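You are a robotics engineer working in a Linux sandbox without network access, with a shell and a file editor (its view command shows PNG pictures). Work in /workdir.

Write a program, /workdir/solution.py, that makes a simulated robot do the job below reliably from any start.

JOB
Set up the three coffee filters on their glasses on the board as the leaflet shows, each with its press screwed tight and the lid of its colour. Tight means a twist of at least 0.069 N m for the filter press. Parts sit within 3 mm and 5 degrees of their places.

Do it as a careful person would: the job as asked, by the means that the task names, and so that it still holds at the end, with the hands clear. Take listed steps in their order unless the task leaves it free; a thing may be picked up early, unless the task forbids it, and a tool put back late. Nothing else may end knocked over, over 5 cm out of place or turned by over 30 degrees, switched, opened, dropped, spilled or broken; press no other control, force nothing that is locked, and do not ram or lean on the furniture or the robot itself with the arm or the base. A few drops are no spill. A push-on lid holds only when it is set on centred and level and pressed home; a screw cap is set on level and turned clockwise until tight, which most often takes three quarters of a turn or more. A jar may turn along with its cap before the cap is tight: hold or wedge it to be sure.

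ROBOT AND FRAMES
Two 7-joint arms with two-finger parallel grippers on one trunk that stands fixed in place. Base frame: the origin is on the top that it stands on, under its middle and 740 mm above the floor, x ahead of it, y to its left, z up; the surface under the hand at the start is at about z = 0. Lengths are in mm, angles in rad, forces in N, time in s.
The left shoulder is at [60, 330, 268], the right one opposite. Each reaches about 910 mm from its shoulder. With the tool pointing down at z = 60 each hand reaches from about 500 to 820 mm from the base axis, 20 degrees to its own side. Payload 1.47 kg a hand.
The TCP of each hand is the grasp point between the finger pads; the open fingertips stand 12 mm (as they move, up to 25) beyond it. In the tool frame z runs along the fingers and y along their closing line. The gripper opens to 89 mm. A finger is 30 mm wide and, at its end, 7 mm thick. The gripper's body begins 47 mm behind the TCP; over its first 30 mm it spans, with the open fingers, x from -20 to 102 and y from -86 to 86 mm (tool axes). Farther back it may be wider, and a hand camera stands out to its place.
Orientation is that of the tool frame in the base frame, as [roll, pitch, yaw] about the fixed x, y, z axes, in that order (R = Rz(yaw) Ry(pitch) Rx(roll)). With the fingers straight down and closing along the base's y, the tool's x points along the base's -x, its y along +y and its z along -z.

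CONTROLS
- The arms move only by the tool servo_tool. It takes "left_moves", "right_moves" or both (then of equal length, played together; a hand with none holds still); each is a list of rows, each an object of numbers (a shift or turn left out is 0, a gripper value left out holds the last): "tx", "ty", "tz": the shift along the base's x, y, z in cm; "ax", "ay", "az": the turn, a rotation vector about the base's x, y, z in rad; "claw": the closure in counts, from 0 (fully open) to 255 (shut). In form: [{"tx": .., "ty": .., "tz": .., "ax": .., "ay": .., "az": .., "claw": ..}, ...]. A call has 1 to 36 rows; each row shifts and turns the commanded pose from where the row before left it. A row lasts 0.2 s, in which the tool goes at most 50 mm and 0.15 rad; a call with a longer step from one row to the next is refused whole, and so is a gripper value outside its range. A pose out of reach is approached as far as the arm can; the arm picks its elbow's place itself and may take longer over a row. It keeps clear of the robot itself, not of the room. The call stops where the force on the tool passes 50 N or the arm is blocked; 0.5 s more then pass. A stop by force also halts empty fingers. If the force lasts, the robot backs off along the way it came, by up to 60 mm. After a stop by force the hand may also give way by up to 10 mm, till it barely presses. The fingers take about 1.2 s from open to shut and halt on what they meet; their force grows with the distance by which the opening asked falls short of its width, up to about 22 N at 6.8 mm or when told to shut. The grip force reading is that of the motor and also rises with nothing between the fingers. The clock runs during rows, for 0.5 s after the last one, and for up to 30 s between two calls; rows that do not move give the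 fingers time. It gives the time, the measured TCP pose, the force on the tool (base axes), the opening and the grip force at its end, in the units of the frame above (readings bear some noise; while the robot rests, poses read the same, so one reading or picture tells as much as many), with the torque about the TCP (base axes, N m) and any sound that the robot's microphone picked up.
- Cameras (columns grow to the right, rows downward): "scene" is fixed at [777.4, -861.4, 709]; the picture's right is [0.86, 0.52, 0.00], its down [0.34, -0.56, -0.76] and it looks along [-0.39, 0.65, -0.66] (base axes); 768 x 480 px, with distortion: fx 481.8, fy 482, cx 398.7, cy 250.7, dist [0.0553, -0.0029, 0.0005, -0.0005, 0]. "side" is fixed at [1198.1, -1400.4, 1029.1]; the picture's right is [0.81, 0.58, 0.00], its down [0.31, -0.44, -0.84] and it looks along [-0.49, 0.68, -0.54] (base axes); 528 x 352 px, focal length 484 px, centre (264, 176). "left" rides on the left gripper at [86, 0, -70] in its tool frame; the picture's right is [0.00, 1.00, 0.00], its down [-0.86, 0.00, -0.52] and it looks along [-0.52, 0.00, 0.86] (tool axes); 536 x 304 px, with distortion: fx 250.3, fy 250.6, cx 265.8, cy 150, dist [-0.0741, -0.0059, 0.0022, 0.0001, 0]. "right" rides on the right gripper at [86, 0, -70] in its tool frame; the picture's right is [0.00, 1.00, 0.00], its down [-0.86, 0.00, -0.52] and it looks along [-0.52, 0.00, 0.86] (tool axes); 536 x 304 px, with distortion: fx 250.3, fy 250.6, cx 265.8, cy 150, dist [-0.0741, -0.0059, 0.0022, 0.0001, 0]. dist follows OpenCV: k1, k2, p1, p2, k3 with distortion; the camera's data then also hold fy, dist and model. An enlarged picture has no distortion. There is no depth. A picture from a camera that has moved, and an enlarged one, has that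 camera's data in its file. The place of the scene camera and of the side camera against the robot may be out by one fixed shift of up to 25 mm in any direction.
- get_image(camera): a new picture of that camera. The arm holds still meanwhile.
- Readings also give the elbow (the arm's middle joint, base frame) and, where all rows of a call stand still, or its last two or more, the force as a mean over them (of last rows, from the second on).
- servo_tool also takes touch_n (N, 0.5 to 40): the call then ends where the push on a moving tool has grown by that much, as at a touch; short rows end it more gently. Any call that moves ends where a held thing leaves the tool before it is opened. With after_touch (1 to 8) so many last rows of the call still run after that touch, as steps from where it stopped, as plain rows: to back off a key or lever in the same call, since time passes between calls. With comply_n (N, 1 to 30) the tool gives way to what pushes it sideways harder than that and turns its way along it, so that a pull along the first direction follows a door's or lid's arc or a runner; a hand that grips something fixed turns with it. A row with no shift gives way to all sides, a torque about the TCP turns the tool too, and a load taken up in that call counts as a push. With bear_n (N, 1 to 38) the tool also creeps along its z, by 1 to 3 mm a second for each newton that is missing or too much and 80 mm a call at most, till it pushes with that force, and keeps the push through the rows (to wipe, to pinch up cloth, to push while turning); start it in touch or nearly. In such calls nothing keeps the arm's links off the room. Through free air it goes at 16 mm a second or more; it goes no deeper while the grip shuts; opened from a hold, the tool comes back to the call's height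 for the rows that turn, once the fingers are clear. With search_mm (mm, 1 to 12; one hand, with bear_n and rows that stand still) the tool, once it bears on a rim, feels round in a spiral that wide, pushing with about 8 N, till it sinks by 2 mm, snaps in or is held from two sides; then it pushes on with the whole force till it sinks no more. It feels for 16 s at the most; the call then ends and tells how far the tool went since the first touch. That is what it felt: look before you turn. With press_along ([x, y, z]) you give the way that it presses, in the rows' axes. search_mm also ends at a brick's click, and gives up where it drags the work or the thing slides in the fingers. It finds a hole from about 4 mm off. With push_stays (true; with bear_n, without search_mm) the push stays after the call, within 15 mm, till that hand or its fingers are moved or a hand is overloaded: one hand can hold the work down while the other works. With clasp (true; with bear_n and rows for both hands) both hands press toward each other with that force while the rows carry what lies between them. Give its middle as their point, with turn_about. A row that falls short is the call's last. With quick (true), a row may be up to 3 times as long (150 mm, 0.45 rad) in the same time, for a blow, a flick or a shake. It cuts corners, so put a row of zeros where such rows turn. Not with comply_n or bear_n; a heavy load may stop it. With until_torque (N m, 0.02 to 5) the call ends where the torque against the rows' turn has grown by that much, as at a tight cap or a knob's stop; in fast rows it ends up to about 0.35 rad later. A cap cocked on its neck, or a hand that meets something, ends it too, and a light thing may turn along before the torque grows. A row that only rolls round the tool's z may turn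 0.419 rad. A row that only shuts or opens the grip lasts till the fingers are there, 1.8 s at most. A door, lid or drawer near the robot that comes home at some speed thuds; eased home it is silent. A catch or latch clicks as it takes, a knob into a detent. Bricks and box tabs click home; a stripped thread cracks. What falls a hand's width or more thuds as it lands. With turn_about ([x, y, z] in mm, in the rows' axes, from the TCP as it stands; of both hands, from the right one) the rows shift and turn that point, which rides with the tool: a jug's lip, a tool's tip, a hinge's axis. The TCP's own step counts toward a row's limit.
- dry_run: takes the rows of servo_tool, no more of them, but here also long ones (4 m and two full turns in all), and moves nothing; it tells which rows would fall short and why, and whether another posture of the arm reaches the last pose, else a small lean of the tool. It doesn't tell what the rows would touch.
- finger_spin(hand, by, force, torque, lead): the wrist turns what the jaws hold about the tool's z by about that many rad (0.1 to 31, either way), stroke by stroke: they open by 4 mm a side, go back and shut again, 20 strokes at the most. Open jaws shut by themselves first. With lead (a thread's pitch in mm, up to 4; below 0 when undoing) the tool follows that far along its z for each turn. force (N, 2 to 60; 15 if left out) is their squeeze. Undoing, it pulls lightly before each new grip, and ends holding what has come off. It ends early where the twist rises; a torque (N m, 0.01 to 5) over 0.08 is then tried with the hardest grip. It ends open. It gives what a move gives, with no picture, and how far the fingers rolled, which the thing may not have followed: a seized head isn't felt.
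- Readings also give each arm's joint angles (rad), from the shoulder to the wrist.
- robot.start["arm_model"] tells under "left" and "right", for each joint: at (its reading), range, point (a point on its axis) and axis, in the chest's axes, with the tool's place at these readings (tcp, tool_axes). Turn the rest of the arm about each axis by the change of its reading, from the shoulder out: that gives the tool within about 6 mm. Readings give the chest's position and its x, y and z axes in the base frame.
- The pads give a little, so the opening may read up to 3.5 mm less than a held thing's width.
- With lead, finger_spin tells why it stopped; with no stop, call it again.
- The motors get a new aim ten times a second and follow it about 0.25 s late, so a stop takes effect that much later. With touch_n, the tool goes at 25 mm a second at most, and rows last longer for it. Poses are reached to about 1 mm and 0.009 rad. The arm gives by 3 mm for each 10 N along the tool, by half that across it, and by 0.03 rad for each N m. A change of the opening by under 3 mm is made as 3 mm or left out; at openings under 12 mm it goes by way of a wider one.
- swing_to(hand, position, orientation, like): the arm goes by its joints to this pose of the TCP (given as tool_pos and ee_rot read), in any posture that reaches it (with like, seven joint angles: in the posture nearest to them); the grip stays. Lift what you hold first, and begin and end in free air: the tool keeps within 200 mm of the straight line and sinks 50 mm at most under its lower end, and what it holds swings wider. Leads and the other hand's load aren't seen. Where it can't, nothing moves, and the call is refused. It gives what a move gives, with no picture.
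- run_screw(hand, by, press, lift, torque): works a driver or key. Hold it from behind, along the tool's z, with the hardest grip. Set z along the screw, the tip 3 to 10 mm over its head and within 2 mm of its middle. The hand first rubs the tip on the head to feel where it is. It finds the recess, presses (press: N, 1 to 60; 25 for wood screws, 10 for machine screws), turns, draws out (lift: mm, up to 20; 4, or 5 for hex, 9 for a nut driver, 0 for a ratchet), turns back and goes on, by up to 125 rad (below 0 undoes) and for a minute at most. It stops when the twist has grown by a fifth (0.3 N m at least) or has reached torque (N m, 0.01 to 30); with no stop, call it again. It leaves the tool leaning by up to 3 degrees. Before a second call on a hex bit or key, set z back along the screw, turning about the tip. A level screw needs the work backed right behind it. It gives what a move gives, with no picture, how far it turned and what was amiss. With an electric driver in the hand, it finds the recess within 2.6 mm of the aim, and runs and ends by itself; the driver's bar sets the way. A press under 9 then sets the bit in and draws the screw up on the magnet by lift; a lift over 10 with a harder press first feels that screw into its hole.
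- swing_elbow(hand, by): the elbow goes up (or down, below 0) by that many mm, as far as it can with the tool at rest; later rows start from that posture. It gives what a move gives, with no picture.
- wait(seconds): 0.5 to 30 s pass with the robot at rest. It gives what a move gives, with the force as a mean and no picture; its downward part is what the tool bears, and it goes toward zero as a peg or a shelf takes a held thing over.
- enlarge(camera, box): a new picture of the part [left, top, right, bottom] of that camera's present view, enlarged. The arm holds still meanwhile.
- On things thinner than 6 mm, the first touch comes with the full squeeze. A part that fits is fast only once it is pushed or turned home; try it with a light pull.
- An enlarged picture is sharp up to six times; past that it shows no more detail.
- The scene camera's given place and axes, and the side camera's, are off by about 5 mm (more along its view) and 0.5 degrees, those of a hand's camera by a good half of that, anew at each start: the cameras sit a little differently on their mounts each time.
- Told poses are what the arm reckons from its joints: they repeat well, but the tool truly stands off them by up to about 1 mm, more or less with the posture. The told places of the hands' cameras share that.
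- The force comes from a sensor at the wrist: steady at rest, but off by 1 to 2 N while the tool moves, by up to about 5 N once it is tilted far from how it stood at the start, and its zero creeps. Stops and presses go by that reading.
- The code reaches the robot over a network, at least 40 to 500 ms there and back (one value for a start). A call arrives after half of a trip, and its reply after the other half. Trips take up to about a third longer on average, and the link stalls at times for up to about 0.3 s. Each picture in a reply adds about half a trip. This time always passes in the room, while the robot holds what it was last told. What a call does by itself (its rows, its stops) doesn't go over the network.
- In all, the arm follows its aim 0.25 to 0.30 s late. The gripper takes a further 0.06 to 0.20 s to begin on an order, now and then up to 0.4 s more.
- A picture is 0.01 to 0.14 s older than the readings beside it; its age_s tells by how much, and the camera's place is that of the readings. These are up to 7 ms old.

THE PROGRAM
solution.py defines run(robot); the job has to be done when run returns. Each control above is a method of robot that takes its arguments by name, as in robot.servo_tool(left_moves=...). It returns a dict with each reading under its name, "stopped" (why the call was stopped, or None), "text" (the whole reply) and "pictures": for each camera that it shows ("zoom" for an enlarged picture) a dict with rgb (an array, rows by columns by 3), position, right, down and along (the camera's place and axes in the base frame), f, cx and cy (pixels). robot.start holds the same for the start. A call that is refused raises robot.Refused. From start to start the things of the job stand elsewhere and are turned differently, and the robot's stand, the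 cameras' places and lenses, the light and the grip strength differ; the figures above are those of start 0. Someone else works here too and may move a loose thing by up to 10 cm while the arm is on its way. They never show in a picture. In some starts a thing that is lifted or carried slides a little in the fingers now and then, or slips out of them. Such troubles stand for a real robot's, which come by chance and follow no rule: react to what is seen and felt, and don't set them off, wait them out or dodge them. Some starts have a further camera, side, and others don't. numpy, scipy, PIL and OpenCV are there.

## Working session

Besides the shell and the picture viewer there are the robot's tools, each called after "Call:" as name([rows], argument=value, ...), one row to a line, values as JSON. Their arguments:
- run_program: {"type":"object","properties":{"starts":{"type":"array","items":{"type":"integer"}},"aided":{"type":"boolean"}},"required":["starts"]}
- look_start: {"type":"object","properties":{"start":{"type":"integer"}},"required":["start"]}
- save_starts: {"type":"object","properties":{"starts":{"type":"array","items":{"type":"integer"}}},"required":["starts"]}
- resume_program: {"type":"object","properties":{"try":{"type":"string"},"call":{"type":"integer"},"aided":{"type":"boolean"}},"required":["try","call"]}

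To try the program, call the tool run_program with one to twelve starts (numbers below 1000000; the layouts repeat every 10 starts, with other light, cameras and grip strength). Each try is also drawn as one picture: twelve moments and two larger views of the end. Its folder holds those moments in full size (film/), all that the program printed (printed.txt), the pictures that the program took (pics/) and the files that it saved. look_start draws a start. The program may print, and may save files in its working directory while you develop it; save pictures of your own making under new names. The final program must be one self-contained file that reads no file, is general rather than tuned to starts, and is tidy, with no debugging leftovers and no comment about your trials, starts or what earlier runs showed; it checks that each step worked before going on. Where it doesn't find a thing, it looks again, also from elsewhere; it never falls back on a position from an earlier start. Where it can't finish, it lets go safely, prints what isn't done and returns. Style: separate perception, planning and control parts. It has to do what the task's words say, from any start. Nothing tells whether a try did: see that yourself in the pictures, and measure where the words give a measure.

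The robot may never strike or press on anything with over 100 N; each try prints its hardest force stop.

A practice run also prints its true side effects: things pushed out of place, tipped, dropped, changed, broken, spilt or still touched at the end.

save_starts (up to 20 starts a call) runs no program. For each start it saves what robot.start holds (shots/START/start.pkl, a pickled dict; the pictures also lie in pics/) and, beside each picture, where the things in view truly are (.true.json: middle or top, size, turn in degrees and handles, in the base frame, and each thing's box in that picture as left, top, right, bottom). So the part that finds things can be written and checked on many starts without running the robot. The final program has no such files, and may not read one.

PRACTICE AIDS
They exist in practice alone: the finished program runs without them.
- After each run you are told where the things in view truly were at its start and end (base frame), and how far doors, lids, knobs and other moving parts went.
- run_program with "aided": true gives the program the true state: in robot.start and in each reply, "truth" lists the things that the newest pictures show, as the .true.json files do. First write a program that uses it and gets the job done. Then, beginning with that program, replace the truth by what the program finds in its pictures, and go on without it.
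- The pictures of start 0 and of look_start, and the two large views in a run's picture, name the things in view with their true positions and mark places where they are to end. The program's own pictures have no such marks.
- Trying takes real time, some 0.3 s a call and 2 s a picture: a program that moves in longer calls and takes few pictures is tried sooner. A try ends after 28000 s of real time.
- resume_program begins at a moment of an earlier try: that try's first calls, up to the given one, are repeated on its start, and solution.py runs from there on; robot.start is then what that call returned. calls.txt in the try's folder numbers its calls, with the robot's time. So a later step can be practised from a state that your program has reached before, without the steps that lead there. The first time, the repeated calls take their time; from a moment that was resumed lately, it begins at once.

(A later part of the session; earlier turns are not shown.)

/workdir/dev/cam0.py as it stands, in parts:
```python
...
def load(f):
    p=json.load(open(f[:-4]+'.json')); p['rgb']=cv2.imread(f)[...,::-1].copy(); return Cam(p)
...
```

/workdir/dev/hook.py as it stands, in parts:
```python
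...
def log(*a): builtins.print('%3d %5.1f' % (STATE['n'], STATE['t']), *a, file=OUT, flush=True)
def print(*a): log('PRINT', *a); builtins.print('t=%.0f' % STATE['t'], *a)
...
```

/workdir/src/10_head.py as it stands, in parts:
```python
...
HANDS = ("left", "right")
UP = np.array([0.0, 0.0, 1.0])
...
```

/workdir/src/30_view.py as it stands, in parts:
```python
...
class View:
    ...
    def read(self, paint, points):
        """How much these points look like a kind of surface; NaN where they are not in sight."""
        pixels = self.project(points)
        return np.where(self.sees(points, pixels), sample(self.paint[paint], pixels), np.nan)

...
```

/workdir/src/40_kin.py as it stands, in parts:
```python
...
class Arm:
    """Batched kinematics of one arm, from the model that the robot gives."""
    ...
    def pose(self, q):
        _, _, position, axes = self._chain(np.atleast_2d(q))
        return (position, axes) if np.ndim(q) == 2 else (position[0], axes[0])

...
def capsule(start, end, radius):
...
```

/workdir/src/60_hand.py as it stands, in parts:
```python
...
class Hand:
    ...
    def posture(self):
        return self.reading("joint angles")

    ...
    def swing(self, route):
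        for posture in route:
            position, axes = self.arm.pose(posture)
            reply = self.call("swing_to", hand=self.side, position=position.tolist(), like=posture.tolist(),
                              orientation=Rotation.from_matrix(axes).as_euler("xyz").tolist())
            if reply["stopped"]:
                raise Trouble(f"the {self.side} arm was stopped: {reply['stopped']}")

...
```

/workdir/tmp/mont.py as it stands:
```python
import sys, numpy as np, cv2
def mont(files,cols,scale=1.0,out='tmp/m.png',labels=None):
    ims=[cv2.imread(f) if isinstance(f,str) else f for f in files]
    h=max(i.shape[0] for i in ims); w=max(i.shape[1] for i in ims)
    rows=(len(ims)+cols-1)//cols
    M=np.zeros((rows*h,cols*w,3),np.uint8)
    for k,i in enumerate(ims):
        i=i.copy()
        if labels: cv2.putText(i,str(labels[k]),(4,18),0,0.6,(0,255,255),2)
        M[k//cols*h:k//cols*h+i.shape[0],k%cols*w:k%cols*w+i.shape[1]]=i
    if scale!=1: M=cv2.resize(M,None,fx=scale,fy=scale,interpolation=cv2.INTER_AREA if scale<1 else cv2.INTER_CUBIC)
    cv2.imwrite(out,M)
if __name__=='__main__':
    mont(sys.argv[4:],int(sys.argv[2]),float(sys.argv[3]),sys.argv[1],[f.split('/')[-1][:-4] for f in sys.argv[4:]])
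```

```bash
cd /workdir && cat src/60_hand.py src/70_cell.py
```

```text
# ======================================================================================
# Control: one arm with its gripper and camera
# ======================================================================================

class Trouble(Exception):
    """A step did not work out as planned."""


class Hand:
    MOST_ROWS = 36
    SAG_DOWN, SAG_OUT = 0.7, 0.17       # mm for each newton of a downward push

    def __init__(self, robot, side, readings):
        self.robot, self.side, self.readings = robot, side, readings
        self.arm = Arm(robot.start["arm_model"][side], np.array(robot.start["chest position"], float))
        self.mount_error = np.zeros(6)
        self.lens = robot.start["pictures"][side]

    def reading(self, name):
        return np.array(self.readings[f"{self.side}_{name}"], float)

    @property
    def posture(self):
        return self.reading("joint angles")

    @property
    def position(self):
        return self.reading("tool_pos")

    @property
    def axes(self):
        return Rotation.from_euler("xyz", self.reading("ee_rot")).as_matrix()

    @property
    def gap(self):
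        return float(self.reading("finger_gap"))

    def call(self, control, **arguments):
        try:
            reply = getattr(self.robot, control)(**arguments)
        except self.robot.Refused as refusal:
            raise Trouble(f"{control} was refused: {refusal}") from None
        self.readings.update(reply)
        return reply

    def servo(self, rows, **options):
        """Plays rows, each a shift and a turn. Returns why the arm stopped early, or None."""
        moves = [dict(zip(("tx", "ty", "tz", "ax", "ay", "az"), map(float, (*shift / 10, *rotation))))
                 for shift, rotation in rows]
        for first in range(0, len(moves), self.MOST_ROWS):
            chunk = {f"{self.side}_moves": moves[first:first + self.MOST_ROWS]}
            if stopped := self.call("servo_tool", **chunk, **options)["stopped"]:
                return stopped
        return None

    def rows_to(self, position, axes, speed):
        shift = position - self.position
        rotation = np.zeros(3) if axes is None else turn_between(self.axes, axes)
        count = int(max(np.linalg.norm(shift) / (0.2 * speed), np.linalg.norm(rotation) / 0.1)) + 1
        return [(shift / count, rotation / count)] * count

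    def glide(self, position, axes=None, speed=100):
        """Goes straight to a pose through free air."""
        stopped = self.servo(self.rows_to(position, axes, speed))
        if stopped or np.linalg.norm(position - self.position) > 5:
            raise Trouble(f"the {self.side} hand did not arrive: {stopped or 'out of reach'}")

    def settle(self, position, axes):
        """Closes in on a pose till the readings agree with it."""
        for _ in range(3):
            if np.linalg.norm((position - self.position) * [1, 1, 0.3]) > 0.35:
                self.glide(position, axes, 30)

    def feel(self, position, force, speed):
        """Goes straight toward a point. Returns whether it touched something on the way."""
        stopped = self.servo(self.rows_to(position, None, speed), touch_n=force)
        if stopped and "as much as was asked" not in stopped:
            raise Trouble(f"the {self.side} hand was stopped: {stopped}")
        return bool(stopped)

    def swing(self, route):
        for posture in route:
            position, axes = self.arm.pose(posture)
            reply = self.call("swing_to", hand=self.side, position=position.tolist(), like=posture.tolist(),
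                              orientation=Rotation.from_matrix(axes).as_euler("xyz").tolist())
            if reply["stopped"]:
                raise Trouble(f"the {self.side} arm was stopped: {reply['stopped']}")

    def set_gap(self, gap):
        if abs(gap - self.gap) > 2:
            self.call("servo_tool", **{f"{self.side}_moves": [{"claw": round(255 * (1 - gap / FULL_GAP))}]})

    def picture(self):
        return View(self.call("get_image", camera=self.side)["pictures"][self.side], self.mount_error)

    def close_up(self, points):
        """An enlarged picture of these points."""
        right, down, along = CAMERA_AXES @ self.axes.T
        whole = View({**self.lens, "position": self.position + self.axes @ CAMERA_IN_TOOL,
                      "right": right, "down": down, "along": along}, self.mount_error)
        pixels = np.clip(whole.project(points), 0, whole.size)
        low, high = pixels.min(0), pixels.max(0)
        if min(high - low) < 16:
            return self.picture()
        reply = self.call("enlarge", camera=self.side, box=[int(x) for x in (*low, *high)])
        return View(reply["pictures"]["zoom"], self.mount_error)

    def fingers(self):
        """The hand's body as far as its own camera may see it."""
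        spheres = hand_spheres(self.gap)
        spheres = spheres[(spheres[:, 0] < 40) & (spheres[:, 2] > -90)]
        return balls(self.position + spheres[:, :3] @ self.axes.T, spheres[:, 3])

    def press_and_turn(self, point, force, angle, step, torque):
        """From a light touch at this point, presses down, turns clockwise and eases off again.

        Returns how far it turned and whether the twist grew by this torque. The arm sags outward
        under the push, so the push grows in stages and the tool is steered back over the point.
        """
        still, steered = np.zeros(3), np.zeros(3)
        inward = unit((self.arm.shoulder - point) * FLAT)
        stages = int(np.ceil(force / 9))
        for stage in range(1, stages + 2):
            shift = (point - self.position) * FLAT + (stage <= stages) * self.SAG_OUT * force / stages * inward
            self.servo([(shift / 2, still)] * 2 + [(still, still)], bear_n=force * min(stage / stages, 1))
            steered += shift
        before, count = self.axes, int(np.ceil(angle / step))
        stopped = self.servo([(still, -angle / count * UP)] * count, bear_n=force, until_torque=torque)
        if stopped and "torque" not in stopped:
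            raise Trouble(f"the {self.side} hand was stopped: {stopped}")
        turned = (0.3 - turn_between(before, self.axes)[2]) % (2 * np.pi) - 0.3
        if not stopped:
            self.servo([((self.SAG_DOWN * force * UP - steered) / 3, still)] * 3)
        return turned, bool(stopped)

    def roll_back(self, position, angle):
        count = int(abs(angle) / 0.4) + 1
        self.glide(position)
        self.servo([(np.zeros(3), angle / count * UP)] * count)


# ======================================================================================
# Control: both arms in the room
# ======================================================================================

class Team:
    """Moves the hands among the known things and takes their pictures."""

    def __init__(self, robot):
        readings = dict(robot.start)
        self.hands = {side: Hand(robot, side, readings) for side in HANDS}
        self.busy = HANDS[0]
        filled = []
        for hand in self.hands.values():
            centres, radii = hand.arm.bulk(hand.posture[None])
            filled.append(centres[0, :, None] + radii[:, None, None] * heading(np.arange(12) * np.pi / 6))
        table = table_outline([View(picture) for picture in robot.start["pictures"].values()])
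        self.world = World(table, np.reshape(filled, (-1, 3)))
        self.planner = Planner(self.world, {side: hand.arm for side, hand in self.hands.items()})

    def partner(self, hand):
        return self.hands[other(hand.side)]

    def postures(self):
        return {side: hand.posture for side, hand in self.hands.items()}

    def rests(self):
        return {side: self.planner.rest(side, hand.posture) for side, hand in self.hands.items()}

    def route(self, hand, posture, hold=None):
        space = self.planner.space(hand.side, self.partner(hand).posture, hand.gap, hold)
        return [] if travel(hand.posture, posture) < 0.03 else space.route(hand.posture, posture)

    def go(self, hand, posture, hold=None):
        route = self.route(hand, posture, hold)
        if route is None:
            raise Trouble(f"the {hand.side} arm has no free way")
        hand.swing(route)

    def engage(self, side, rests):
        """Gives the table to this hand."""
        self.busy = side
        self.go(self.hands[other(side)], rests[other(side)])
        return self.hands[side]

    def rise(self, height):
        for hand in self.hands.values():
            if hand.position[2] < height:
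                hand.glide(hand.position * FLAT + height * UP)

    def picture(self, hand):
        """A wide view in which all but the table and its loose things is masked."""
        view = hand.picture()
        view.shade([hand.fingers(), upright_cylinder(hand.arm.shoulder, 64, 335), *MAST,
                    *self.planner.other_arm(hand.side, self.partner(hand).posture)])
        return view

    def close_up(self, hand, thing, behind=(), held=None):
        """An enlarged view of a thing, in which what may hide it is masked."""
        view = hand.close_up(thing.middle + 1.35 * (skin(thing) - thing.middle))
        near = [another for another in self.world.things() if another is not thing and another not in behind
                and np.linalg.norm(another.foot - thing.foot) < 160]
        bodies = [hand.fingers(), *MAST, *(body for another in near for body in solid(another))]
        if held:
            heights = np.linspace(0, held.shape.height, 9)
            bodies.append(balls(held.at(heights), held.shape.radius_at(np.clip(heights, 1, heights[-1] - 1))))
        view.shade(bodies)
        return view


class Survey:
    """Finds the leaflet, the board and the parts with the hands' cameras."""
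    TILTS = np.radians([10, 31, 52])

    def __init__(self, team):
        self.team, self.world = team, team.world
        self.views = []

    def look(self, hands, targets, distance, gain, tilts=TILTS):
        """A view from the reachable place that gain(cameras, axes, side) rates best."""
        options = []
        for hand in hands:
            q, cameras, axes = self.team.planner.viewpoints(
                hand.side, self.team.partner(hand).posture, np.atleast_2d(targets), distance, tilts)
            if len(q):
                merits = gain(cameras, axes, hand.side) - 0.08 * travel(hand.posture, q) - 0.1 * np.abs(q[:, 2])
                options += [(merit, hand, posture) for merit, posture in zip(merits, q)]
        for _, hand, posture in sorted(options, key=lambda option: -option[0])[:8]:
            if (route := self.team.route(hand, posture)) is not None:
                hand.set_gap(FULL_GAP)
                hand.swing(route)
                self.views.append(self.team.picture(hand))
                return self.views[-1]
        return None

    def explore(self, ground, need):
        """Looks at those points of the table that need it most, and lowers their need."""
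        def shown(cameras, axes):
            local = (ground - cameras[:, None]) @ axes.transpose(0, 2, 1)
            x, y = local[..., 0] / local[..., 2], local[..., 1] / local[..., 2]
            near = np.linalg.norm(ground - cameras[:, None], axis=-1) < 1.5 * cameras[:, None, 2]
            return (np.abs(x) < 0.85) & (y > -0.52) & (y < 0.25) & near & (local[..., 2] > 0)

        def gain(cameras, axes, side):
            worth = shown(cameras, axes) * need
            merit, partner = worth.sum(1) / 3, self.team.hands[other(side)]
            for i in np.argsort(-merit)[:40]:
                seen = np.nonzero(worth[i])[0]
                merit[i] = need[seen] @ self.team.planner.in_sight(side, partner.posture, cameras[i], ground[seen])
            return merit / np.sort(need)[-250:].sum() * 3

        targets, left = [], need.copy()
        for _ in range(8):
            targets.append(ground[np.argmax(left)])
            left *= np.linalg.norm(ground - targets[-1], axis=1) > 130
        view = self.look(self.team.hands.values(), np.array(targets), 300 + max(self.world.unknown_below, 120), gain)
        need *= np.where(shown(view.position[None], view.axes[None])[0] & view.sees(ground), 0.3, 0.9) if view else (
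            np.where(left > 0, 1, 0.3))
        return view

    def table_points(self):
        ground = ground_grid(30).reshape(-1, 3)
        return ground[within(self.world.table, ground, 20)]

    def locate(self, pattern, facing, accept):
        """A pattern's pose, from a view of its own. facing(pose) gives the point to aim at and its normal."""
        ground = self.table_points()
        need, tried = np.ones(len(ground)), []
        for attempt in range(12):
            scene = View(self.team.hands[self.team.busy].call("get_image", camera="scene")["pictures"]["scene"])
            pose, score = max((pattern.find(views) for views in ([scene], self.views) if views), key=lambda f: f[1])
            if score < 0.3 or attempt % 3 == 2:
                self.explore(ground, need)
                continue
            point, normal = facing(pose)

            def gain(cameras, axes, _):
                return -axes[:, 2] @ normal - sum(np.linalg.norm(cameras - place, axis=1) < 120 for place in tried)

            view = self.look(self.team.hands.values(), point, 400, gain, np.radians([-30, -10, 10, 31, 52]))
            if view:
                tried.append(view.position)
                pose, score = pattern.find([view])
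                if score > 0.45 and (result := accept(view, pose)):
                    return result
        raise Trouble("the leaflet or the board was not found")

    def find_leaflet(self):
        """Returns the colours that the leaflet shows, from its left to its right."""
        def facing(pose):
            self.world.leaflet = Leaflet(pose * FLAT, pose[2])
            return self.world.leaflet.at(40, 110), self.world.leaflet.normal

        def accept(view, pose):
            facing(pose)
            return read_colours(view, self.world.leaflet)

        colours = self.locate(LEAFLET_PATTERN, facing, accept)
        self.world.unknown_below = GLASS.height + 10
        for view in self.views:
            view.shade(self.world.tall_bodies())
        return colours

    def find_board(self, colours):
        def accept(view, pose):
            along = heading(pose[2]) * np.sign(np.cos(pose[2] - self.world.leaflet.yaw))
            rings = [measure(view, Thing(RING, "gold", pose * FLAT + i * RING_SPACING * along + RING.seat * UP), 12)
                     for i in (-1, 0, 1)]
            return all(rings) and rings

        rings = self.locate(BOARD_PATTERN, lambda pose: (pose * FLAT + RING.seat * UP, UP), accept)
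        self.world.stations = [Station([ring], colour) for ring, colour in zip(rings, colours)]

    def calibrate(self, side):
        """Mends one camera's place from views of the rings that differ as much as they can."""
        hand, views = self.team.engage(side, self.team.rests()), []
        rings = [station.ring for station in self.world.stations]

        def gain(cameras, axes, _):
            apart = [np.linalg.norm(turn_between(view.axes, axes), axis=1) for view in views]
            return np.min(apart + [np.full(len(axes), 1.4)], 0)

        for distance in (300, 210, 210, 300, 210, 260, 260, 350, 350):
            views += filter(None, [self.look([hand], rings[1].top, distance, gain, np.radians([0, 31, 55]))])
            if len(views) >= 5 and (found := calibrate(views, rings)):
                for station, ring in zip(self.world.stations, found):
                    station.stack[0] = ring
                return
        raise Trouble(f"the {side} camera could not be calibrated on the board")

    def mask(self, view):
        stacks = [body for station in self.world.stations for thing in station.stack for body in solid(thing)]
        view.shade(self.world.tall_bodies() + self.world.board() + stacks)
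        return view

    def find_parts(self):
        """Looks over the table till every part that is not yet in place has been seen well."""
        world = self.world
        wanted = Counter((shape, station.colour if (shape, station.colour) in KINDS else "pale")
                         for station in world.stations for shape in STEPS if not station.holds(shape))
        ground, chart = self.table_points(), Chart(world.table)
        need = 0.02 + np.exp(-np.sum((ground - world.stations[1].ring.foot) ** 2, 1) / 450 ** 2)
        world.unknown_below = GLASS.height + 10
        for _ in range(16):
            while self.views:
                chart.add(self.mask(self.views.pop()))
            missing, world.loose = wanted.copy(), []
            need = np.minimum(need, 0.3 ** chart.looks_at(ground))
            for thing, score, looks in chart.parts():
                if missing[thing.shape, thing.colour] <= 0:
                    continue
                if score > 0.5 and looks > 1.4:
                    missing[thing.shape, thing.colour] -= 1
                    world.loose.append(thing)
                elif looks < 2.5:
                    need[np.argmin(np.linalg.norm(ground - thing.foot, axis=1))] += 30 * score ** 2
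            if not +missing:
                break
            self.explore(ground, need)
        world.unknown_below = 0

    def unchanged(self, hand):
        """Whether a fresh view from this hand shows the loose things where they are believed to be."""
        chart = Chart(self.world.table)
        chart.add(self.mask(self.team.picture(hand)))
        seen = chart.parts(0.2)
        for thing, score, looks in seen:
            if score > 0.6 and not any(np.linalg.norm(thing.foot - known.foot) < 16 for known in self.world.loose):
                return False
        return all(chart.looks_at(known.foot) < 0.9 or any(overlap(thing, known) for thing, _, _ in seen)
                   for known in self.world.loose)
```

```bash
cd /workdir && cat src/80_job.py dev/hook.py dev/lib.py build.sh
```

```text
# ======================================================================================
# The job
# ======================================================================================

class Job:
    MOST_SETBACKS = 10
    RUN_FORCE, RUN_TORQUE = 9, 0.035
    TIGHT_FORCES, TIGHT_TORQUE = (24, 30, 36), 0.10
    THREAD_TURN = 3.25 * 2 * np.pi

    def __init__(self, robot):
        self.team = Team(robot)
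        self.world, self.planner, self.survey = self.team.world, self.team.planner, Survey(self.team)
        self.carried = None     # the hand, its hold and the part, while one is held

    def run(self):
        self.team.rise(380)
        self.survey.find_board(self.survey.find_leaflet())
        for side in HANDS:
            self.survey.calibrate(side)
        self.survey.find_parts()
        setbacks = 0
        while step := self.next_step():
            try:
                step()
            except Trouble as trouble:
                setbacks += 1
                print(f"Setback: {trouble}")
                if setbacks > self.MOST_SETBACKS:
                    raise
                self.let_go()
                self.survey.find_parts()

    def next_step(self):
        """The leaflet's order: all glasses, all cups, all presses, each screwed tight, then all lids."""
        for shape in STEPS:
            for station in self.world.stations:
                if shape is PRESS and station.holds(PRESS) and not station.tight:
                    return partial(self.screw, station)
            if waiting := [station for station in self.world.stations if not station.holds(shape)]:
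                return partial(self.transfer, shape, waiting)
        return None

    def transfer(self, shape, stations):
        """Sets one part of this shape in its place; far parts and far stations come first."""
        def remoteness(thing):
            return -min(np.linalg.norm(thing.foot - hand.arm.shoulder) for hand in self.team.hands.values())

        parts = sorted((part for part in self.world.loose if part.shape is shape), key=remoteness)
        moves = [(part, station) for station in sorted(stations, key=lambda station: remoteness(station.ring))
                 for part in parts if part.colour in ("pale", station.colour)]
        if not moves:
            raise Trouble(f"a {shape.name} is missing")
        rests = self.team.rests()
        plan = self.planner.transfer(moves, self.team.postures(), rests, self.team.busy)
        if not plan:
            raise Trouble(f"no {shape.name} can be reached")
        pick, station = plan
        hand = self.team.engage(pick.side, rests)
        self.take(hand, pick)
        self.put(hand, pick.hold, pick.part, station)

    def take(self, hand, pick):
        part, hold = pick.part, pick.hold

        def aim(reach):
            found = measure(self.team.close_up(hand, part), part, reach)
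            if not found:
                raise Trouble(f"the {part} is not where it was")
            part.foot = found.foot
            return hold.tool_pose(part.foot, pick.yaw)

        hand.set_gap(open_gap(part.shape))
        self.team.go(hand, pick.posture)
        if not self.survey.unchanged(hand):
            raise Trouble("things on the table have moved")
        position, axes = hold.tool_pose(part.foot, pick.yaw)
        hand.glide(position - standoff(hold) * axes[:, 2], axes)
        position, axes = aim(12)
        hand.glide(position - standoff(hold) * axes[:, 2])
        if hand.feel(position, 5, 25):
            raise Trouble(f"the fingers met something on the way to the {part}")
        position, axes = aim(6)
        if np.linalg.norm(position - hand.position) > 0.8:
            hand.glide(position)
        hand.set_gap(0)
        if abs(hand.gap - part.shape.width) > 3:
            raise Trouble(f"the {part} is not between the fingers as it should be")
        self.world.loose.remove(part)
        self.carried = hand, hold, part
        hand.glide(hand.position + UNSEAT * UP, speed=40)
        hand.glide(hand.position + pick.lift)

    def measure_hold(self, hand, hold):
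        """How the part really sits in the fingers."""
        if abs(hand.gap - hold.shape.width) > 4:
            raise Trouble(f"the {hold.shape.name} has slipped out")
        held, (x, y, z) = hold.thing("", hand.position, hand.axes), hand.axes.T
        pads = hand.position + (fingertip_reach(hand.gap) - hold.shape.grip_depth) * z
        found, match = fit(self.team.close_up(hand, held), held, [(x, 5), (y, 1), (z, 8)], [(y, 0.15)], pads)
        if match < GOOD_MATCH:
            raise Trouble(f"the {hold.shape.name} cannot be seen in the fingers")
        return Hold(hold.shape, np.arctan2(found.axis @ x, -found.axis @ z), (found.foot - hand.position) @ hand.axes)

    def put(self, hand, hold, part, station):
        shape, socket = part.shape, station.socket
        place = self.planner.place(hand.side, hand.posture, self.team.partner(hand).posture, hold,
                                   station.seat(shape), station.stack)
        if not place:
            raise Trouble(f"the {part} cannot be brought to its place")
        self.team.go(hand, place.posture, hold)
        lookout = hand.position
        for _ in range(3):
            hold = self.measure_hold(hand, hold)
            held = hold.thing("", hand.position, hand.axes)
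            found = measure(self.team.close_up(hand, socket, station.stack, held), socket, 7)
            if not found:
                raise Trouble(f"the {socket} is not where it was")
            socket.foot = found.foot
            position, axes = hold.tool_pose(station.seat(shape), place.yaw)
            above = position + (place.hover - shape.seat) * UP
            hand.glide(above, axes)
            hand.glide(position + (socket.top[2] - shape.seat + 6) * UP, axes, 70)
            hand.settle(position + (socket.top[2] - shape.seat + 3) * UP, axes)
            touched = hand.feel(position - 6 * UP, 3, 10)
            if touched and abs(hand.position[2] - position[2]) < 2.5:
                break
            hand.glide(above)
            hand.glide(lookout)
        else:
            raise Trouble(f"the {part} does not go into its place")
        hand.set_gap(release_gap(shape))
        self.carried = None
        station.stack.append(replace(part, foot=station.seat(shape)))
        hand.glide(above)
        self.check_top(hand, station)

    def check_top(self, hand, station):
        top = station.stack[-1]
        found = measure(self.team.close_up(hand, top, station.stack), top, 6)
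        if not found or np.linalg.norm(found.foot - top.foot) > 3:
            raise Trouble(f"the {top} does not sit in its place")
        top.foot = found.foot

    def screw(self, station):
        """Runs the press down its thread and tightens it, with the shut fingertips on its knob.

        The push that drives the knob also keeps the cup from turning along on its glass.
        """
        rests, press = self.team.rests(), station.stack[-1]
        plans = [(side, self.planner.turning(side, self.team.hands[side].posture, rests[other(side)], station))
                 for side in (self.team.busy, other(self.team.busy))]
        side, plan = max(plans, key=lambda entry: min(entry[1][2], 3) if entry[1] else 0)
        if not plan:
            raise Trouble("no hand can turn this press")
        hand, (posture, yaw, stroke) = self.team.engage(side, rests), plan
        hand.set_gap(0)
        self.team.go(hand, posture)
        cup = measure(self.team.close_up(hand, station.socket, station.stack), station.socket, 7)
        if not cup:
            raise Trouble(f"the {station.socket} is not where it was")
        press.foot = np.append(cup.foot[:2], PRESS.seat)
        knob = press.top + fingertip_reach(0) * UP
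        hand.glide(knob + 4 * UP, tool_axes(yaw, 0))
        run, seated, forces = 0.0, False, list(self.TIGHT_FORCES)
        while forces and not station.tight:
            hand.settle(knob + 3 * UP, tool_axes(yaw, 0))
            if not hand.feel(knob - 8 * UP, 3, 10):
                raise Trouble("the press's knob was not felt")
            down = hand.position[2] < knob[2] - 1.5
            if seated:
                turned, firm = hand.press_and_turn(knob, forces.pop(0), min(stroke, 1.2), 0.04, self.TIGHT_TORQUE)
                station.tight, seated = firm and down, False
            else:
                turned, firm = hand.press_and_turn(knob, self.RUN_FORCE, stroke, 0.35, self.RUN_TORQUE)
                run += max(turned, 1)
                seated = (firm and run > self.THREAD_TURN / 2) or run > self.THREAD_TURN
            hand.roll_back(knob + 4 * UP, 0 if station.tight else turned)
        hand.glide(knob + TURNING_HOVER * UP)
        if not station.tight:
            raise Trouble("the press does not come tight")

    def let_go(self):
        """Sets down what is held and gets the hands clear."""
        hand = self.team.hands[self.team.busy]
        if self.carried:
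            raise Trouble("something is still held")
        hand.set_gap(max(hand.gap + 10, 40))
        hand.glide(hand.position - 60 * hand.axes[:, 2])

    def clear_away(self):
        self.team.engage(other(self.team.busy), self.team.rests())


def run(robot):
    job = Job(robot)
    try:
        job.run()
    except Trouble as trouble:
        print(f"Stopped: {trouble}")
    job.clear_away()


# ---- development logging ----
import builtins, pickle, time, traceback, sys
np.set_printoptions(precision=1, suppress=True, linewidth=220)
OUT = open('out.txt', 'w'); LOG = []; STATE = {'t': 0, 'truth': [], 'n': 0}; FITS = []; T0 = time.process_time()
def log(*a): builtins.print('%3d %5.1f' % (STATE['n'], STATE['t']), *a, file=OUT, flush=True)
def print(*a): log('PRINT', *a); builtins.print('t=%.0f' % STATE['t'], *a)
_call = Hand.call
def call(self, control, **k):
    STATE['n'] += 1
    try: r = _call(self, control, **k)
    except Trouble as e: log('REFUSED', e, k, self.posture.round(2).tolist()); raise
    STATE['t'] = r.get('time_s', STATE['t'])
    if 'truth' in r and control in ('get_image', 'enlarge'): STATE['truth'] = r['truth']
    LOG.append((self.side, control, k, {a: b for a, b in r.items() if a != 'pictures'}))
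    if control in ('servo_tool', 'swing_to'):
        extra = [l for l in r['text'].split('\n') if not l.startswith(('left', 'right', 'chest', 'time_s', 'stopped'))]
        log('  ', self.side[0], control[:5], {a: b for a, b in k.items() if a.endswith(('_n', 'torque'))} or '', self.position, 'F', self.reading('ft_force'), 'Tz %.2f' % self.reading('wrist_torque')[2], 'gap', self.gap, (r['stopped'] or '')[:110], extra or '')
    return r
Hand.call = call
def true_of(thing):
    c = [t for t in STATE['truth'] if t['name'].endswith(thing.shape.name)]
    if not c: return ''
    t = min(c, key=lambda t: np.linalg.norm(np.array(t['centre']) - thing.middle))
    return 'err %s tilt %s' % (thing.middle - t['centre'], t['tilt'])
_fit = fit
def fit(view, thing, shifts, tilts=(), pivot=None):
    f, m = _fit(view, thing, shifts, tilts, pivot)
    if thing.shape is not RING or view.lens[0] == 0: log('fit', 'HELD' if tilts else '', thing, 'moved', f.foot - thing.foot, 'tilt %.1f' % np.degrees(np.arccos(min(1, f.axis[2]))), 'match %.2f' % m, true_of(f))
    FITS.append(dict(n=STATE['n'], view={a: b for a, b in vars(view).items() if a not in ('rgb', 'light', 'paint')} | {'mount_error': view.mount_error.copy()}, shape=thing.shape.name, foot=thing.foot, axis=thing.axis, found=(f.foot, f.axis), match=m, shifts=shifts, tilts=tilts, pivot=pivot, truth=STATE['truth']))
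    return f, m
_cal = calibrate
def calibrate(views, rings):
    r = _cal(views, rings); e = views[0].mount_error
    log('calib', e[:3], np.degrees(e[3:]).round(2).tolist(), r and [x.foot[:2] for x in r], [t['centre'] for t in STATE['truth'] if 'board' in t['name']]); return r
calibrate_ = calibrate
def wrap_method(cls, name, after=None):
    f = getattr(cls, name)
    def g(self, *a, **k):
        log('>>', name, *[x for x in a if isinstance(x, (str, Thing))], 'cpu %.0f' % (time.process_time() - T0))
        r = f(self, *a, **k)
        if after: after(self, r, *a)
        return r
    setattr(cls, name, g)
wrap_method(Survey, 'find_leaflet', lambda s, r: log(r, s.world.leaflet))
wrap_method(Survey, 'find_board'); wrap_method(Survey, 'calibrate'); wrap_method(Survey, 'explore')
wrap_method(Survey, 'find_parts', lambda s, r: log('parts', [(str(t), t.foot[:2].tolist()) for t in s.world.loose]))
wrap_method(Job, 'transfer'); wrap_method(Job, 'put'); wrap_method(Job, 'screw'); wrap_method(Job, 'let_go')
wrap_method(Job, 'take', lambda s, r, hand, pick: log('took', pick.part, hand.side, 'tilt %.0f merit %.0f' % (np.degrees(pick.hold.tilt), pick.merit)))
_parts = Chart.parts
def parts(self, least=0.3):
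    r = _parts(self, least); log('chart', ' | '.join('%s %d,%d %.2f/%.1f' % (t, *t.foot[:2], s, l) for t, s, l in r if s > 0.4)); return r
Chart.parts = parts
_run = run
def run(robot):
    try: _run(robot)
    except BaseException: log(traceback.format_exc()); raise
    finally:
        log('end cpu %.0f' % (time.process_time() - T0)); pickle.dump((LOG, FITS), open('log.pkl', 'wb'))
import sys,glob,json,pickle,time,os
for f in sorted(glob.glob('/workdir/src/*.py')): exec(compile(open(f).read(),f,'exec'))
sys.path.insert(0,'/workdir/dev'); sys.path.insert(0,'/workdir/tmp')
from layouts import truth
from mont import mont
np.set_printoptions(precision=2,suppress=True,linewidth=200)
def start(n): return pickle.load(open(f'/workdir/shots/{n}/start.pkl','rb'))
def loadview(f):
    p=json.load(open(f[:-4]+'.json')); p['rgb']=cv2.imread(f)[...,::-1].copy(); return View(p)
SH={'glass':GLASS,'cup':CUP,'press':PRESS,'lid':LID}
def as_thing(t):
    w=t['name'].split(); sh=SH.get(w[-1])
    return sh and Thing(sh,w[0] if w[0] in COLOURS else 'pale',np.array([*t['centre'][:2],t['foot_top_z'][0]],float))
def true_world(T,table,air):
    w=World(table,air,unknown_below=0)
    for t in T:
        c=np.array(t['centre'])*[1,1,0]; y=np.radians(t['yaw'])
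        if t['name']=='leaflet': w.leaflet=Leaflet(c-96*heading(y+np.pi/2),y)
        elif t['name']=='serving board': w.stations=[Station([Thing(RING,'gold',c+UP*20+k*95*heading(y))],col) for k,col in zip((-1,0,1),COLOURS)]
        else: w.loose.append(as_thing(t))
    return w
def layout_truth(n):
    T={}
    for m in (n%10,n%10+10):
        for t in truth(m): T[(t['name'],tuple(np.round(np.array(t['centre'])/1)))]=t
    out=[]
    for t in T.values():
        if not any(u['name']==t['name'] and np.linalg.norm(np.subtract(u['centre'],t['centre']))<10 for u in out): out.append(t)
    return out
#!/bin/bash
cd /workdir
if [ "$1" = final ]; then cat src/*.py > solution.py; else cat src/*.py dev/hook.py $1 > solution.py; fi
python3 -c "exec(compile(open('/workdir/solution.py').read().replace(\"open('out.txt', 'w')\",'None'),'s','exec'))" && wc -l solution.py
```

```bash
cd /workdir && ls runs | tail -20 && tail -40 runs/018_start3/out.txt | cut -c1-260 && cat dev/dry.py && grep -h -i "refus" runs/*/printed.txt runs/*/out.txt runs/*/calls.txt 2>/dev/null | cut -c1-300 | head -20
```

```text
002_start3
003_start3
004_start3
005_start3
006_start3
007_start3
008_start3
009_start3
010_start3
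011_start3
012_start3
013_start3
014_start3
015_start3
016_start3
017_start3
018_start3
 21  29.2    l swing  [323.4 386.6 400.2] F [0.  0.1 0.1] Tz -0.01 gap 88.8  
 22  31.4    r swing  [454.1 -12.4 223.5] F [-0.3 -0.1  0.1] Tz -0.03 gap 88.8  
 24  33.5    r swing  [431.7  25.4 137.3] F [-0.7 -0.1  0.1] Tz 0.00 gap 88.8  
 26  38.2    r swing  [476.5  25.2 137.8] F [-0.6 -0.3  0.2] Tz 0.00 gap 88.8  
 28  41.0    r swing  [453.8 -44.7 215.1] F [-0.5 -0.3  0. ] Tz 0.00 gap 88.8  
 30  43.1    r swing  [421.2  43.5 133.3] F [-0.8 -0.2  0. ] Tz 0.04 gap 88.8  
 31  43.1 calib [0.8 0.  2.4] [-0.34, -0.16, -0.06] [array([550. ,  16.6]), array([455.1,  26.1]), array([360.2,  35.8])] [[454.0, 25.0, 14.0]]
 31  43.1 >> find_parts cpu 5
 31  43.1 chart press 244,68 0.92/6.7 | blue cup 344,-144 0.91/5.1 | press 236,-24 0.90/6.7 | gold cup 100,-76 0.89/2.0 | glass 716,-56 0.86/4.3 | red cup 216,-132 0.84/1.3 | red lid 764,180 0.83/3.2 | blue lid 832,76 0.83/1.6 | glass 608,-100 0.82/2.4 | glass
 31  43.1 >> explore cpu 8
 32  50.1    r swing  [156.1 -11.9 281.6] F [-0.8 -0.3 -0.1] Tz 0.09 gap 88.8  
 33  50.1 chart press 244,68 0.93/7.2 | blue cup 344,-144 0.92/6.1 | press 236,-24 0.91/7.7 | glass 716,-56 0.87/4.9 | glass 608,-100 0.86/3.2 | red cup 220,-132 0.85/2.3 | red lid 764,180 0.83/3.2 | blue lid 832,76 0.83/1.6 | gold cup 100,-76 0.82/3.0 | glass
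 33  50.1 >> explore cpu 9
 34  53.0    r swing  [370.   54.2 376. ] F [-0.6 -0.6  0.3] Tz 0.08 gap 88.8  
 35  54.9    r swing  [732.6  53.4 281.1] F [-0.4 -0.5  0.5] Tz 0.06 gap 88.8  
 36  54.9 chart press 244,68 0.93/7.2 | blue cup 344,-144 0.92/6.1 | press 236,-24 0.91/7.7 | glass 716,-56 0.88/5.9 | glass 608,-100 0.86/3.2 | red cup 220,-132 0.85/2.3 | blue lid 832,76 0.84/2.6 | glass 864,-20 0.84/2.0 | red lid 764,180 0.84/3.4 | gold cup
 36  54.9 parts [('press', [244.0, 68.0]), ('blue cup', [344.0, -144.0]), ('press', [236.0, -24.0]), ('glass', [716.0, -56.0]), ('glass', [608.0, -100.0]), ('red cup', [220.0, -132.0]), ('blue lid', [832.0, 76.0]), ('glass', [864.0, -20.0]), ('red lid', [764.0
 36  54.9 >> transfer cpu 9
 37  58.0    l swing  [374.5 678.1 400.3] F [-0.5  0.2  0.1] Tz 0.00 gap 88.8  
 37  58.0 >> take cpu 9
 38  59.3    r servo  [732.4  53.8 281.6] F [-0.6 -0.5  0.2] Tz 0.09 gap 69.9  
 39  62.0    r swing  [810.3 -43.8 128.7] F [-0.5 -0.3  0.2] Tz 0.00 gap 69.9  
 40  62.0 chart blue lid 836,76 0.74/1.0 | press 860,-16 0.72/1.0 | red lid 768,176 0.70/1.0 | press 888,-32 0.43/1.0
 41  63.5    r servo  [832.  -33.9 102.3] F [-0.2 -0.2  0.6] Tz 0.00 gap 69.9  
 42  63.5 fit  glass moved [-5.8  0.7  0. ] tilt 0.0 match 0.44 err [ 1.2 -0.3 -0.5] tilt 0
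 43  64.8    r servo  [825.7 -34.  102. ] F [-0.6 -0.2  0.3] Tz -0.02 gap 69.9  
 44  67.2    r servo {'touch_n': 5} [853.  -21.7  70.3] F [-0.5  0.   0.6] Tz -0.02 gap 69.9  
 45  67.2 fit  glass moved [-0.5  0.2  0. ] tilt 0.0 match 0.41 err [ 0.7 -0.1 -0.5] tilt 0
 46  68.5    r servo  [852.7 -20.6  69.6] F [-0.5 -0.2  0.5] Tz -0.01 gap 69.9  
 47  70.5    r servo  [852.7 -20.8  69.8] F [-0.9  0.1  0.5] Tz -0.04 gap 52.2  
 48  71.6    r servo  [852.9 -20.8  81.2] F [-0.5 -0.4 -0.6] Tz 0.01 gap 52.2  
 49  73.2    r servo  [851.9 -21.2 150.8] F [-0.4 -0.4 -0.5] Tz 0.01 gap 52.2  
 49  73.2 took glass right tilt 42 merit 21
 49  73.2 >> put glass cpu 10
 50  73.2 REFUSED swing_to was refused: it found no way there; nothing moved
 50  73.2 PRINT Setback: swing_to was refused: it found no way there; nothing moved
 50  73.2 >> let_go cpu 10
 50  73.2 PRINT Stopped: something is still held
 51  76.0    r swing  [ 409.4 -329.9  460.3] F [-0.8  0.1 -0.5] Tz 0.00 gap 52.2  
 51  76.0 end cpu 10
exec(open('dev/lib.py').read())
def dry(n):
    st=start(n); arms={h:Arm(st['arm_model'][h],np.array([0,0,268.])) for h in HANDS}
    table=table_outline([View(p) for m in(n,n+10) for p in start(m)['pictures'].values()])
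    w=true_world(layout_truth(n),table,np.zeros((1,3))); P=Planner(w,arms)
    q={h:np.array(st[h+'_joint angles']) for h in HANDS}
    rests={h:P.rest(h,q[h]) for h in HANDS}; q=dict(rests); busy='left'
    print('layout',n,len(w.loose),{h:arms[h].pose(rests[h])[0].round() for h in HANDS})
    for shape in STEPS:
        while True:
            todo=[s for s in w.stations if not s.holds(shape)]
            if not todo: break
            parts=sorted([p for p in w.loose if p.shape is shape],key=lambda p:-min(np.linalg.norm(p.foot-a.shoulder) for a in arms.values()))
            moves=[(p,s) for s in todo for p in parts if p.colour in('pale',s.colour)]
            t=time.time(); r=P.transfer(moves,q,rests,busy)
            if not r: print('   FAIL',shape.name,[p.foot for p in parts]); [s.stack.append(Thing(shape,'',s.seat(shape))) for s in todo]; w.loose=[p for p in w.loose if p not in parts]; break
            pick,s=r; t1=time.time()-t; side=pick.side; oq=rests[other(side)]; r0=1
            if side!=busy: r0=P.space(busy,q[side]).route(q[busy],oq); q[busy]=oq; busy=side
            r1=P.space(side,oq,open_gap(shape)).route(q[side],pick.posture)
            pos,ax=pick.hold.tool_pose(pick.part.foot,pick.yaw); sp=P.space(side,oq,shape.width,without=[pick.part])
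            q1,_=sp.slide(pick.posture[None],pos-arms[side].pose(pick.posture)[0]); q1,_=sp.slide(q1,UNSEAT*UP+pick.lift); q1=q1[0]
            w.loose.remove(pick.part)
            pl=P.place(side,q1,oq,pick.hold,s.seat(shape),s.stack)
            r2=P.space(side,oq,shape.width,pick.hold).route(q1,pl.posture)
            pos,ax=pick.hold.tool_pose(s.seat(shape),pl.yaw)
            q[side]=sp.slide(pl.posture[None],pos+UP*60-arms[side].pose(pl.posture)[0])[0][0]
            s.stack.append(replace(pick.part,foot=s.seat(shape)))
            print('  %-10s %s %-5s tilt %3.0f merit %5.1f %5.1f lift %s routes %s  t %.1f %.1f'%(pick.part,pick.part.foot[:2],side,np.degrees(pick.hold.tilt),pick.merit,pl.merit,'up' if pick.lift[2]>69 else 'ax',[r if r in(None,1) else len(r) for r in(r0,r1,r2)],t1,time.time()-t),end='')
            if shape is PRESS:
                tr=P.turning(side,q[side],oq,s); print('  stroke',tr and (round(tr[2],1),tr[0]),end='')
            print(flush=True)
for n in map(int,sys.argv[1:]): dry(n)
['Refused', '__class__', '__copy__', '__deepcopy__', '__delattr__', '__dict__', '__dir__', '__doc__', '__eq__', '__firstlineno__', '__format__', '__ge__', '__getattr__', '__getattribute__', '__getstate__', '__gt__', '__hash__', '__init__', '__init_subclass__', '__le__', '__lt__', '__module__', '__ne
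Refused: 710 is not a number from 0 to 536
t=73 Setback: swing_to was refused: it found no way there; nothing moved
 50  73.2 REFUSED swing_to was refused: it found no way there; nothing moved
 50  73.2 PRINT Setback: swing_to was refused: it found no way there; nothing moved
```

View /workdir/runs/018_start3/film.png

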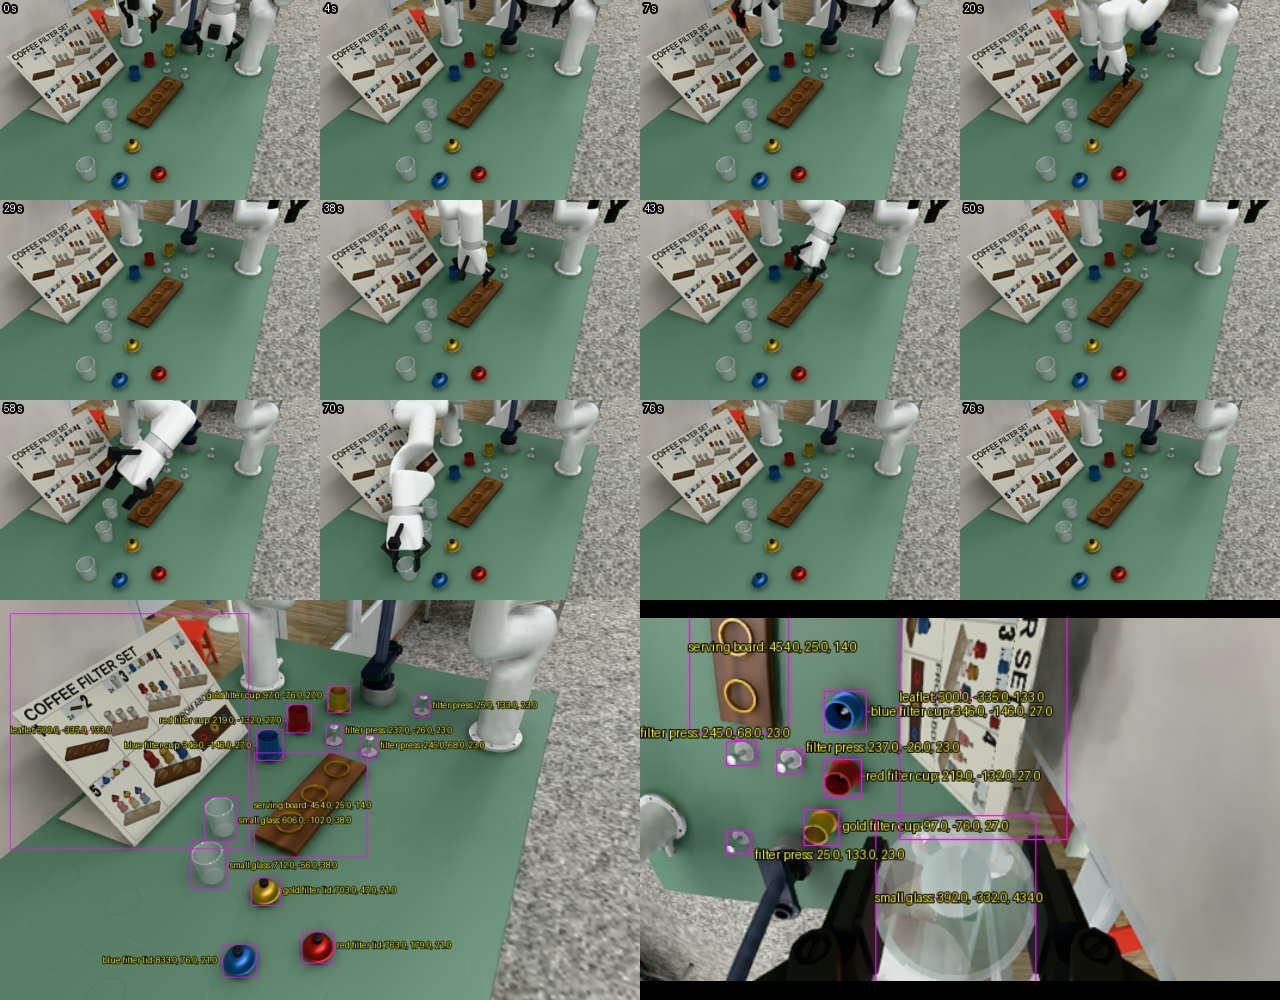

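```bash
cd /workdir && sed -n 46,54p runs/018_start3/calls.txt | cut -c1-400; cat > tmp/exp1.py <<'E'

def run(robot):
    readings=dict(robot.start)
    st=pickle.load(open('/workdir/shots/3/start.pkl','rb')) if 'arm_model' not in robot.start else robot.start
    class R: 
        start={**st,**robot.start,'pictures':{'left':None,'right':None}}; Refused=robot.Refused
        def __getattr__(s,n): return getattr(robot,n)
    h=Hand(R(),'right',readings)
    q0=h.posture; q1=np.array([1.1,0.25,0.01,2.27,1.75,-0.56,-1.03])
    def tr(name,q):
        t=STATE['t']
        try: h.swing([q]); builtins.print(name,'ok',h.posture.round(2).tolist(),h.position,'dt',STATE['t']-t); return True
        except Trouble as e: builtins.print(name,e); return False
    for s in (1,0.9,0.8,0.7,0.6,0.5,0.3):
        if tr('share %.1f'%s,q0+s*(q1-q0)): break
    for s2 in np.arange(s+0.1,1.01,0.1): tr('then %.1f'%s2,q0+s2*(q1-q0))
    tr('back',q0)
E
./build.sh tmp/exp1.py
```

```text
46 68.5 s servo_tool
47 70.5 s servo_tool
48 71.6 s servo_tool
49 73.2 s servo_tool
50 76.0 s swing_to
1814 solution.py
```

Call:
resume_program(try="018_start3", call=49, aided=true)

```text
start 3: the program ran to its end; ended at 80 s after 8 calls; force stops 0; side effects: drip glass is still touched; picture: runs/019_start3/film.png
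truly, at the start (base frame, mm): serving board middle [454.0, 25.0, 14.0], turned 174.0 degrees; small glass middle [606.0, -102.0, 38.0], turned 174.0 degrees; red filter cup middle [219.0, -132.0, 27.0], turned -170.0 degrees; red filter lid middle [763.0, 179.0, 21.0], turned 153.0 degrees; small glass middle [712.0, -56.0, 38.0], turned -165.0 degrees; gold filter cup middle [97.0, -76.0, 27.0], turned -175.0 degrees; gold filter lid middle [703.0, 47.0, 21.0], turned 157.0 degrees; small glass middle [857.0, -19.0, 38.0], turned -166.0 degrees; blue filter cup middle [346.0, -146.0, 27.0], turned -180.0 degrees; blue filter lid middle [833.0, 76.0, 21.0], turned -170.0 degrees; filter press middle [237.0, -26.0, 23.0], turned 168.0 degrees; filter press middle [245.0, 68.0, 23.0], turned -163.0 degrees; filter press middle [25.0, 133.0, 23.0], turned 173.0 degrees; leaflet middle [500.0, -335.0, 133.0], turned -180.0 degrees
truly, at the end (base frame, mm): serving board middle [454.0, 25.0, 14.0], turned 174.0 degrees; small glass middle [606.0, -102.0, 38.0], turned 174.0 degrees; red filter cup middle [219.0, -132.0, 27.0], turned -170.0 degrees; red filter lid middle [763.0, 179.0, 21.0], turned 153.0 degrees; small glass middle [712.0, -56.0, 38.0], turned -165.0 degrees; gold filter cup middle [97.0, -76.0, 27.0], turned -175.0 degrees; gold filter lid middle [703.0, 47.0, 21.0], turned 157.0 degrees; small glass middle [439.0, -6.0, 116.0], turned -178.0 degrees; blue filter cup middle [346.0, -146.0, 27.0], turned -180.0 degrees; blue filter lid middle [833.0, 76.0, 21.0], turned -170.0 degrees; filter press middle [237.0, -26.0, 23.0], turned 168.0 degrees; filter press middle [245.0, 68.0, 23.0], turned -163.0 degrees; filter press middle [25.0, 133.0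, 23.0], turned 173.0 degrees; leaflet middle [500.0, -335.0, 133.0], turned -180.0 degrees
share 1.0 swing_to was refused: it found no way there; nothing moved
share 0.9 swing_to was refused: it found no way there; nothing moved
share 0.8 swing_to was refused: it found no way there; nothing moved
share 0.7 ok [0.92, 0.5, -0.04, 1.88, 1.19, -0.25, -0.68] [583.  105.2 185. ] dt 76.2
then 0.8 ok [0.94, 0.42, 0.02, 2.01, 1.38, -0.37, -0.81] [535.4  77.8 173.5] dt 1.0
then 0.9 ok [1.01, 0.33, 0.03, 2.14, 1.57, -0.47, -0.92] [485.2  39.8 160.8] dt 1.0999999999999943
then 1.0 ok [1.11, 0.25, 0.0, 2.28, 1.74, -0.56, -1.02] [434.2  -7.3 147.8] dt 1.1000000000000085
back swing_to was refused: it found no way there; nothing moved
```

```bash
cd /workdir && cat > tmp/a.py <<'E'
exec(open('dev/lib.py').read())
st=start(3); arm=Arm(st['arm_model']['right'],np.array([0,0,268.]))
L,_=pickle.load(open('runs/018_start3/log.pkl','rb'))
q0=np.array(L[48][3]['right_joint angles']); q1=np.array([1.1,0.25,0.01,2.27,1.75,-0.56,-1.03])
def stats(a,b,arm):
    P,A=arm.pose(np.linspace(a,b,41)); line=np.linspace(P[0],P[-1],41)
    up=A@(A[0].T@UP)
    return 'chord %.0f same-share %.0f sag %.0f tip %.0f dq %.2f len %.0f'%(capsule(P[0],P[-1],0)(P).max(),np.linalg.norm(P-line,axis=1).max(),min(P[0,2],P[-1,2])-P[:,2].min(),np.degrees(np.arccos(up[:,2].min())),np.abs(b-a).max(),np.linalg.norm(P[0]-P[-1]))
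for s in (1,.9,.8,.7): print(s,stats(q0,q0+s*(q1-q0),arm))
arms={h:Arm(st['arm_model'][h],np.array([0,0,268.])) for h in HANDS}
for (s0,c0,k0,r0),(s,c,k,r) in zip(L,L[1:]):
    if c=='swing_to':
        try: print(s,stats(np.array(r0[s+'_joint angles']),np.array(r[s+'_joint angles']),arms[s]),'dt %.1f'%(r['time_s']-r0['time_s']))
        except KeyError: pass
E
python3 tmp/a.py
```

```text
1 chord 151 same-share 153 sag 0 tip 17 dq 1.67 len 418
0.9 chord 126 same-share 126 sag 0 tip 17 dq 1.50 len 372
0.8 chord 101 same-share 102 sag 0 tip 17 dq 1.34 len 333
0.7 chord 76 same-share 79 sag 0 tip 17 dq 1.17 len 299
left chord 36 same-share 37 sag 0 tip 5 dq 0.70 len 260 dt 1.8
left chord 2 same-share 2 sag 0 tip 17 dq 1.15 len 51 dt 2.2
right chord 44 same-share 50 sag 0 tip 31 dq 0.97 len 400 dt 2.2
right chord 36 same-share 36 sag 0 tip 12 dq 0.78 len 376 dt 1.9
right chord 58 same-share 58 sag 0 tip 20 dq 1.60 len 197 dt 2.7
right chord 98 same-share 100 sag 0 tip 42 dq 1.44 len 622 dt 2.8
```

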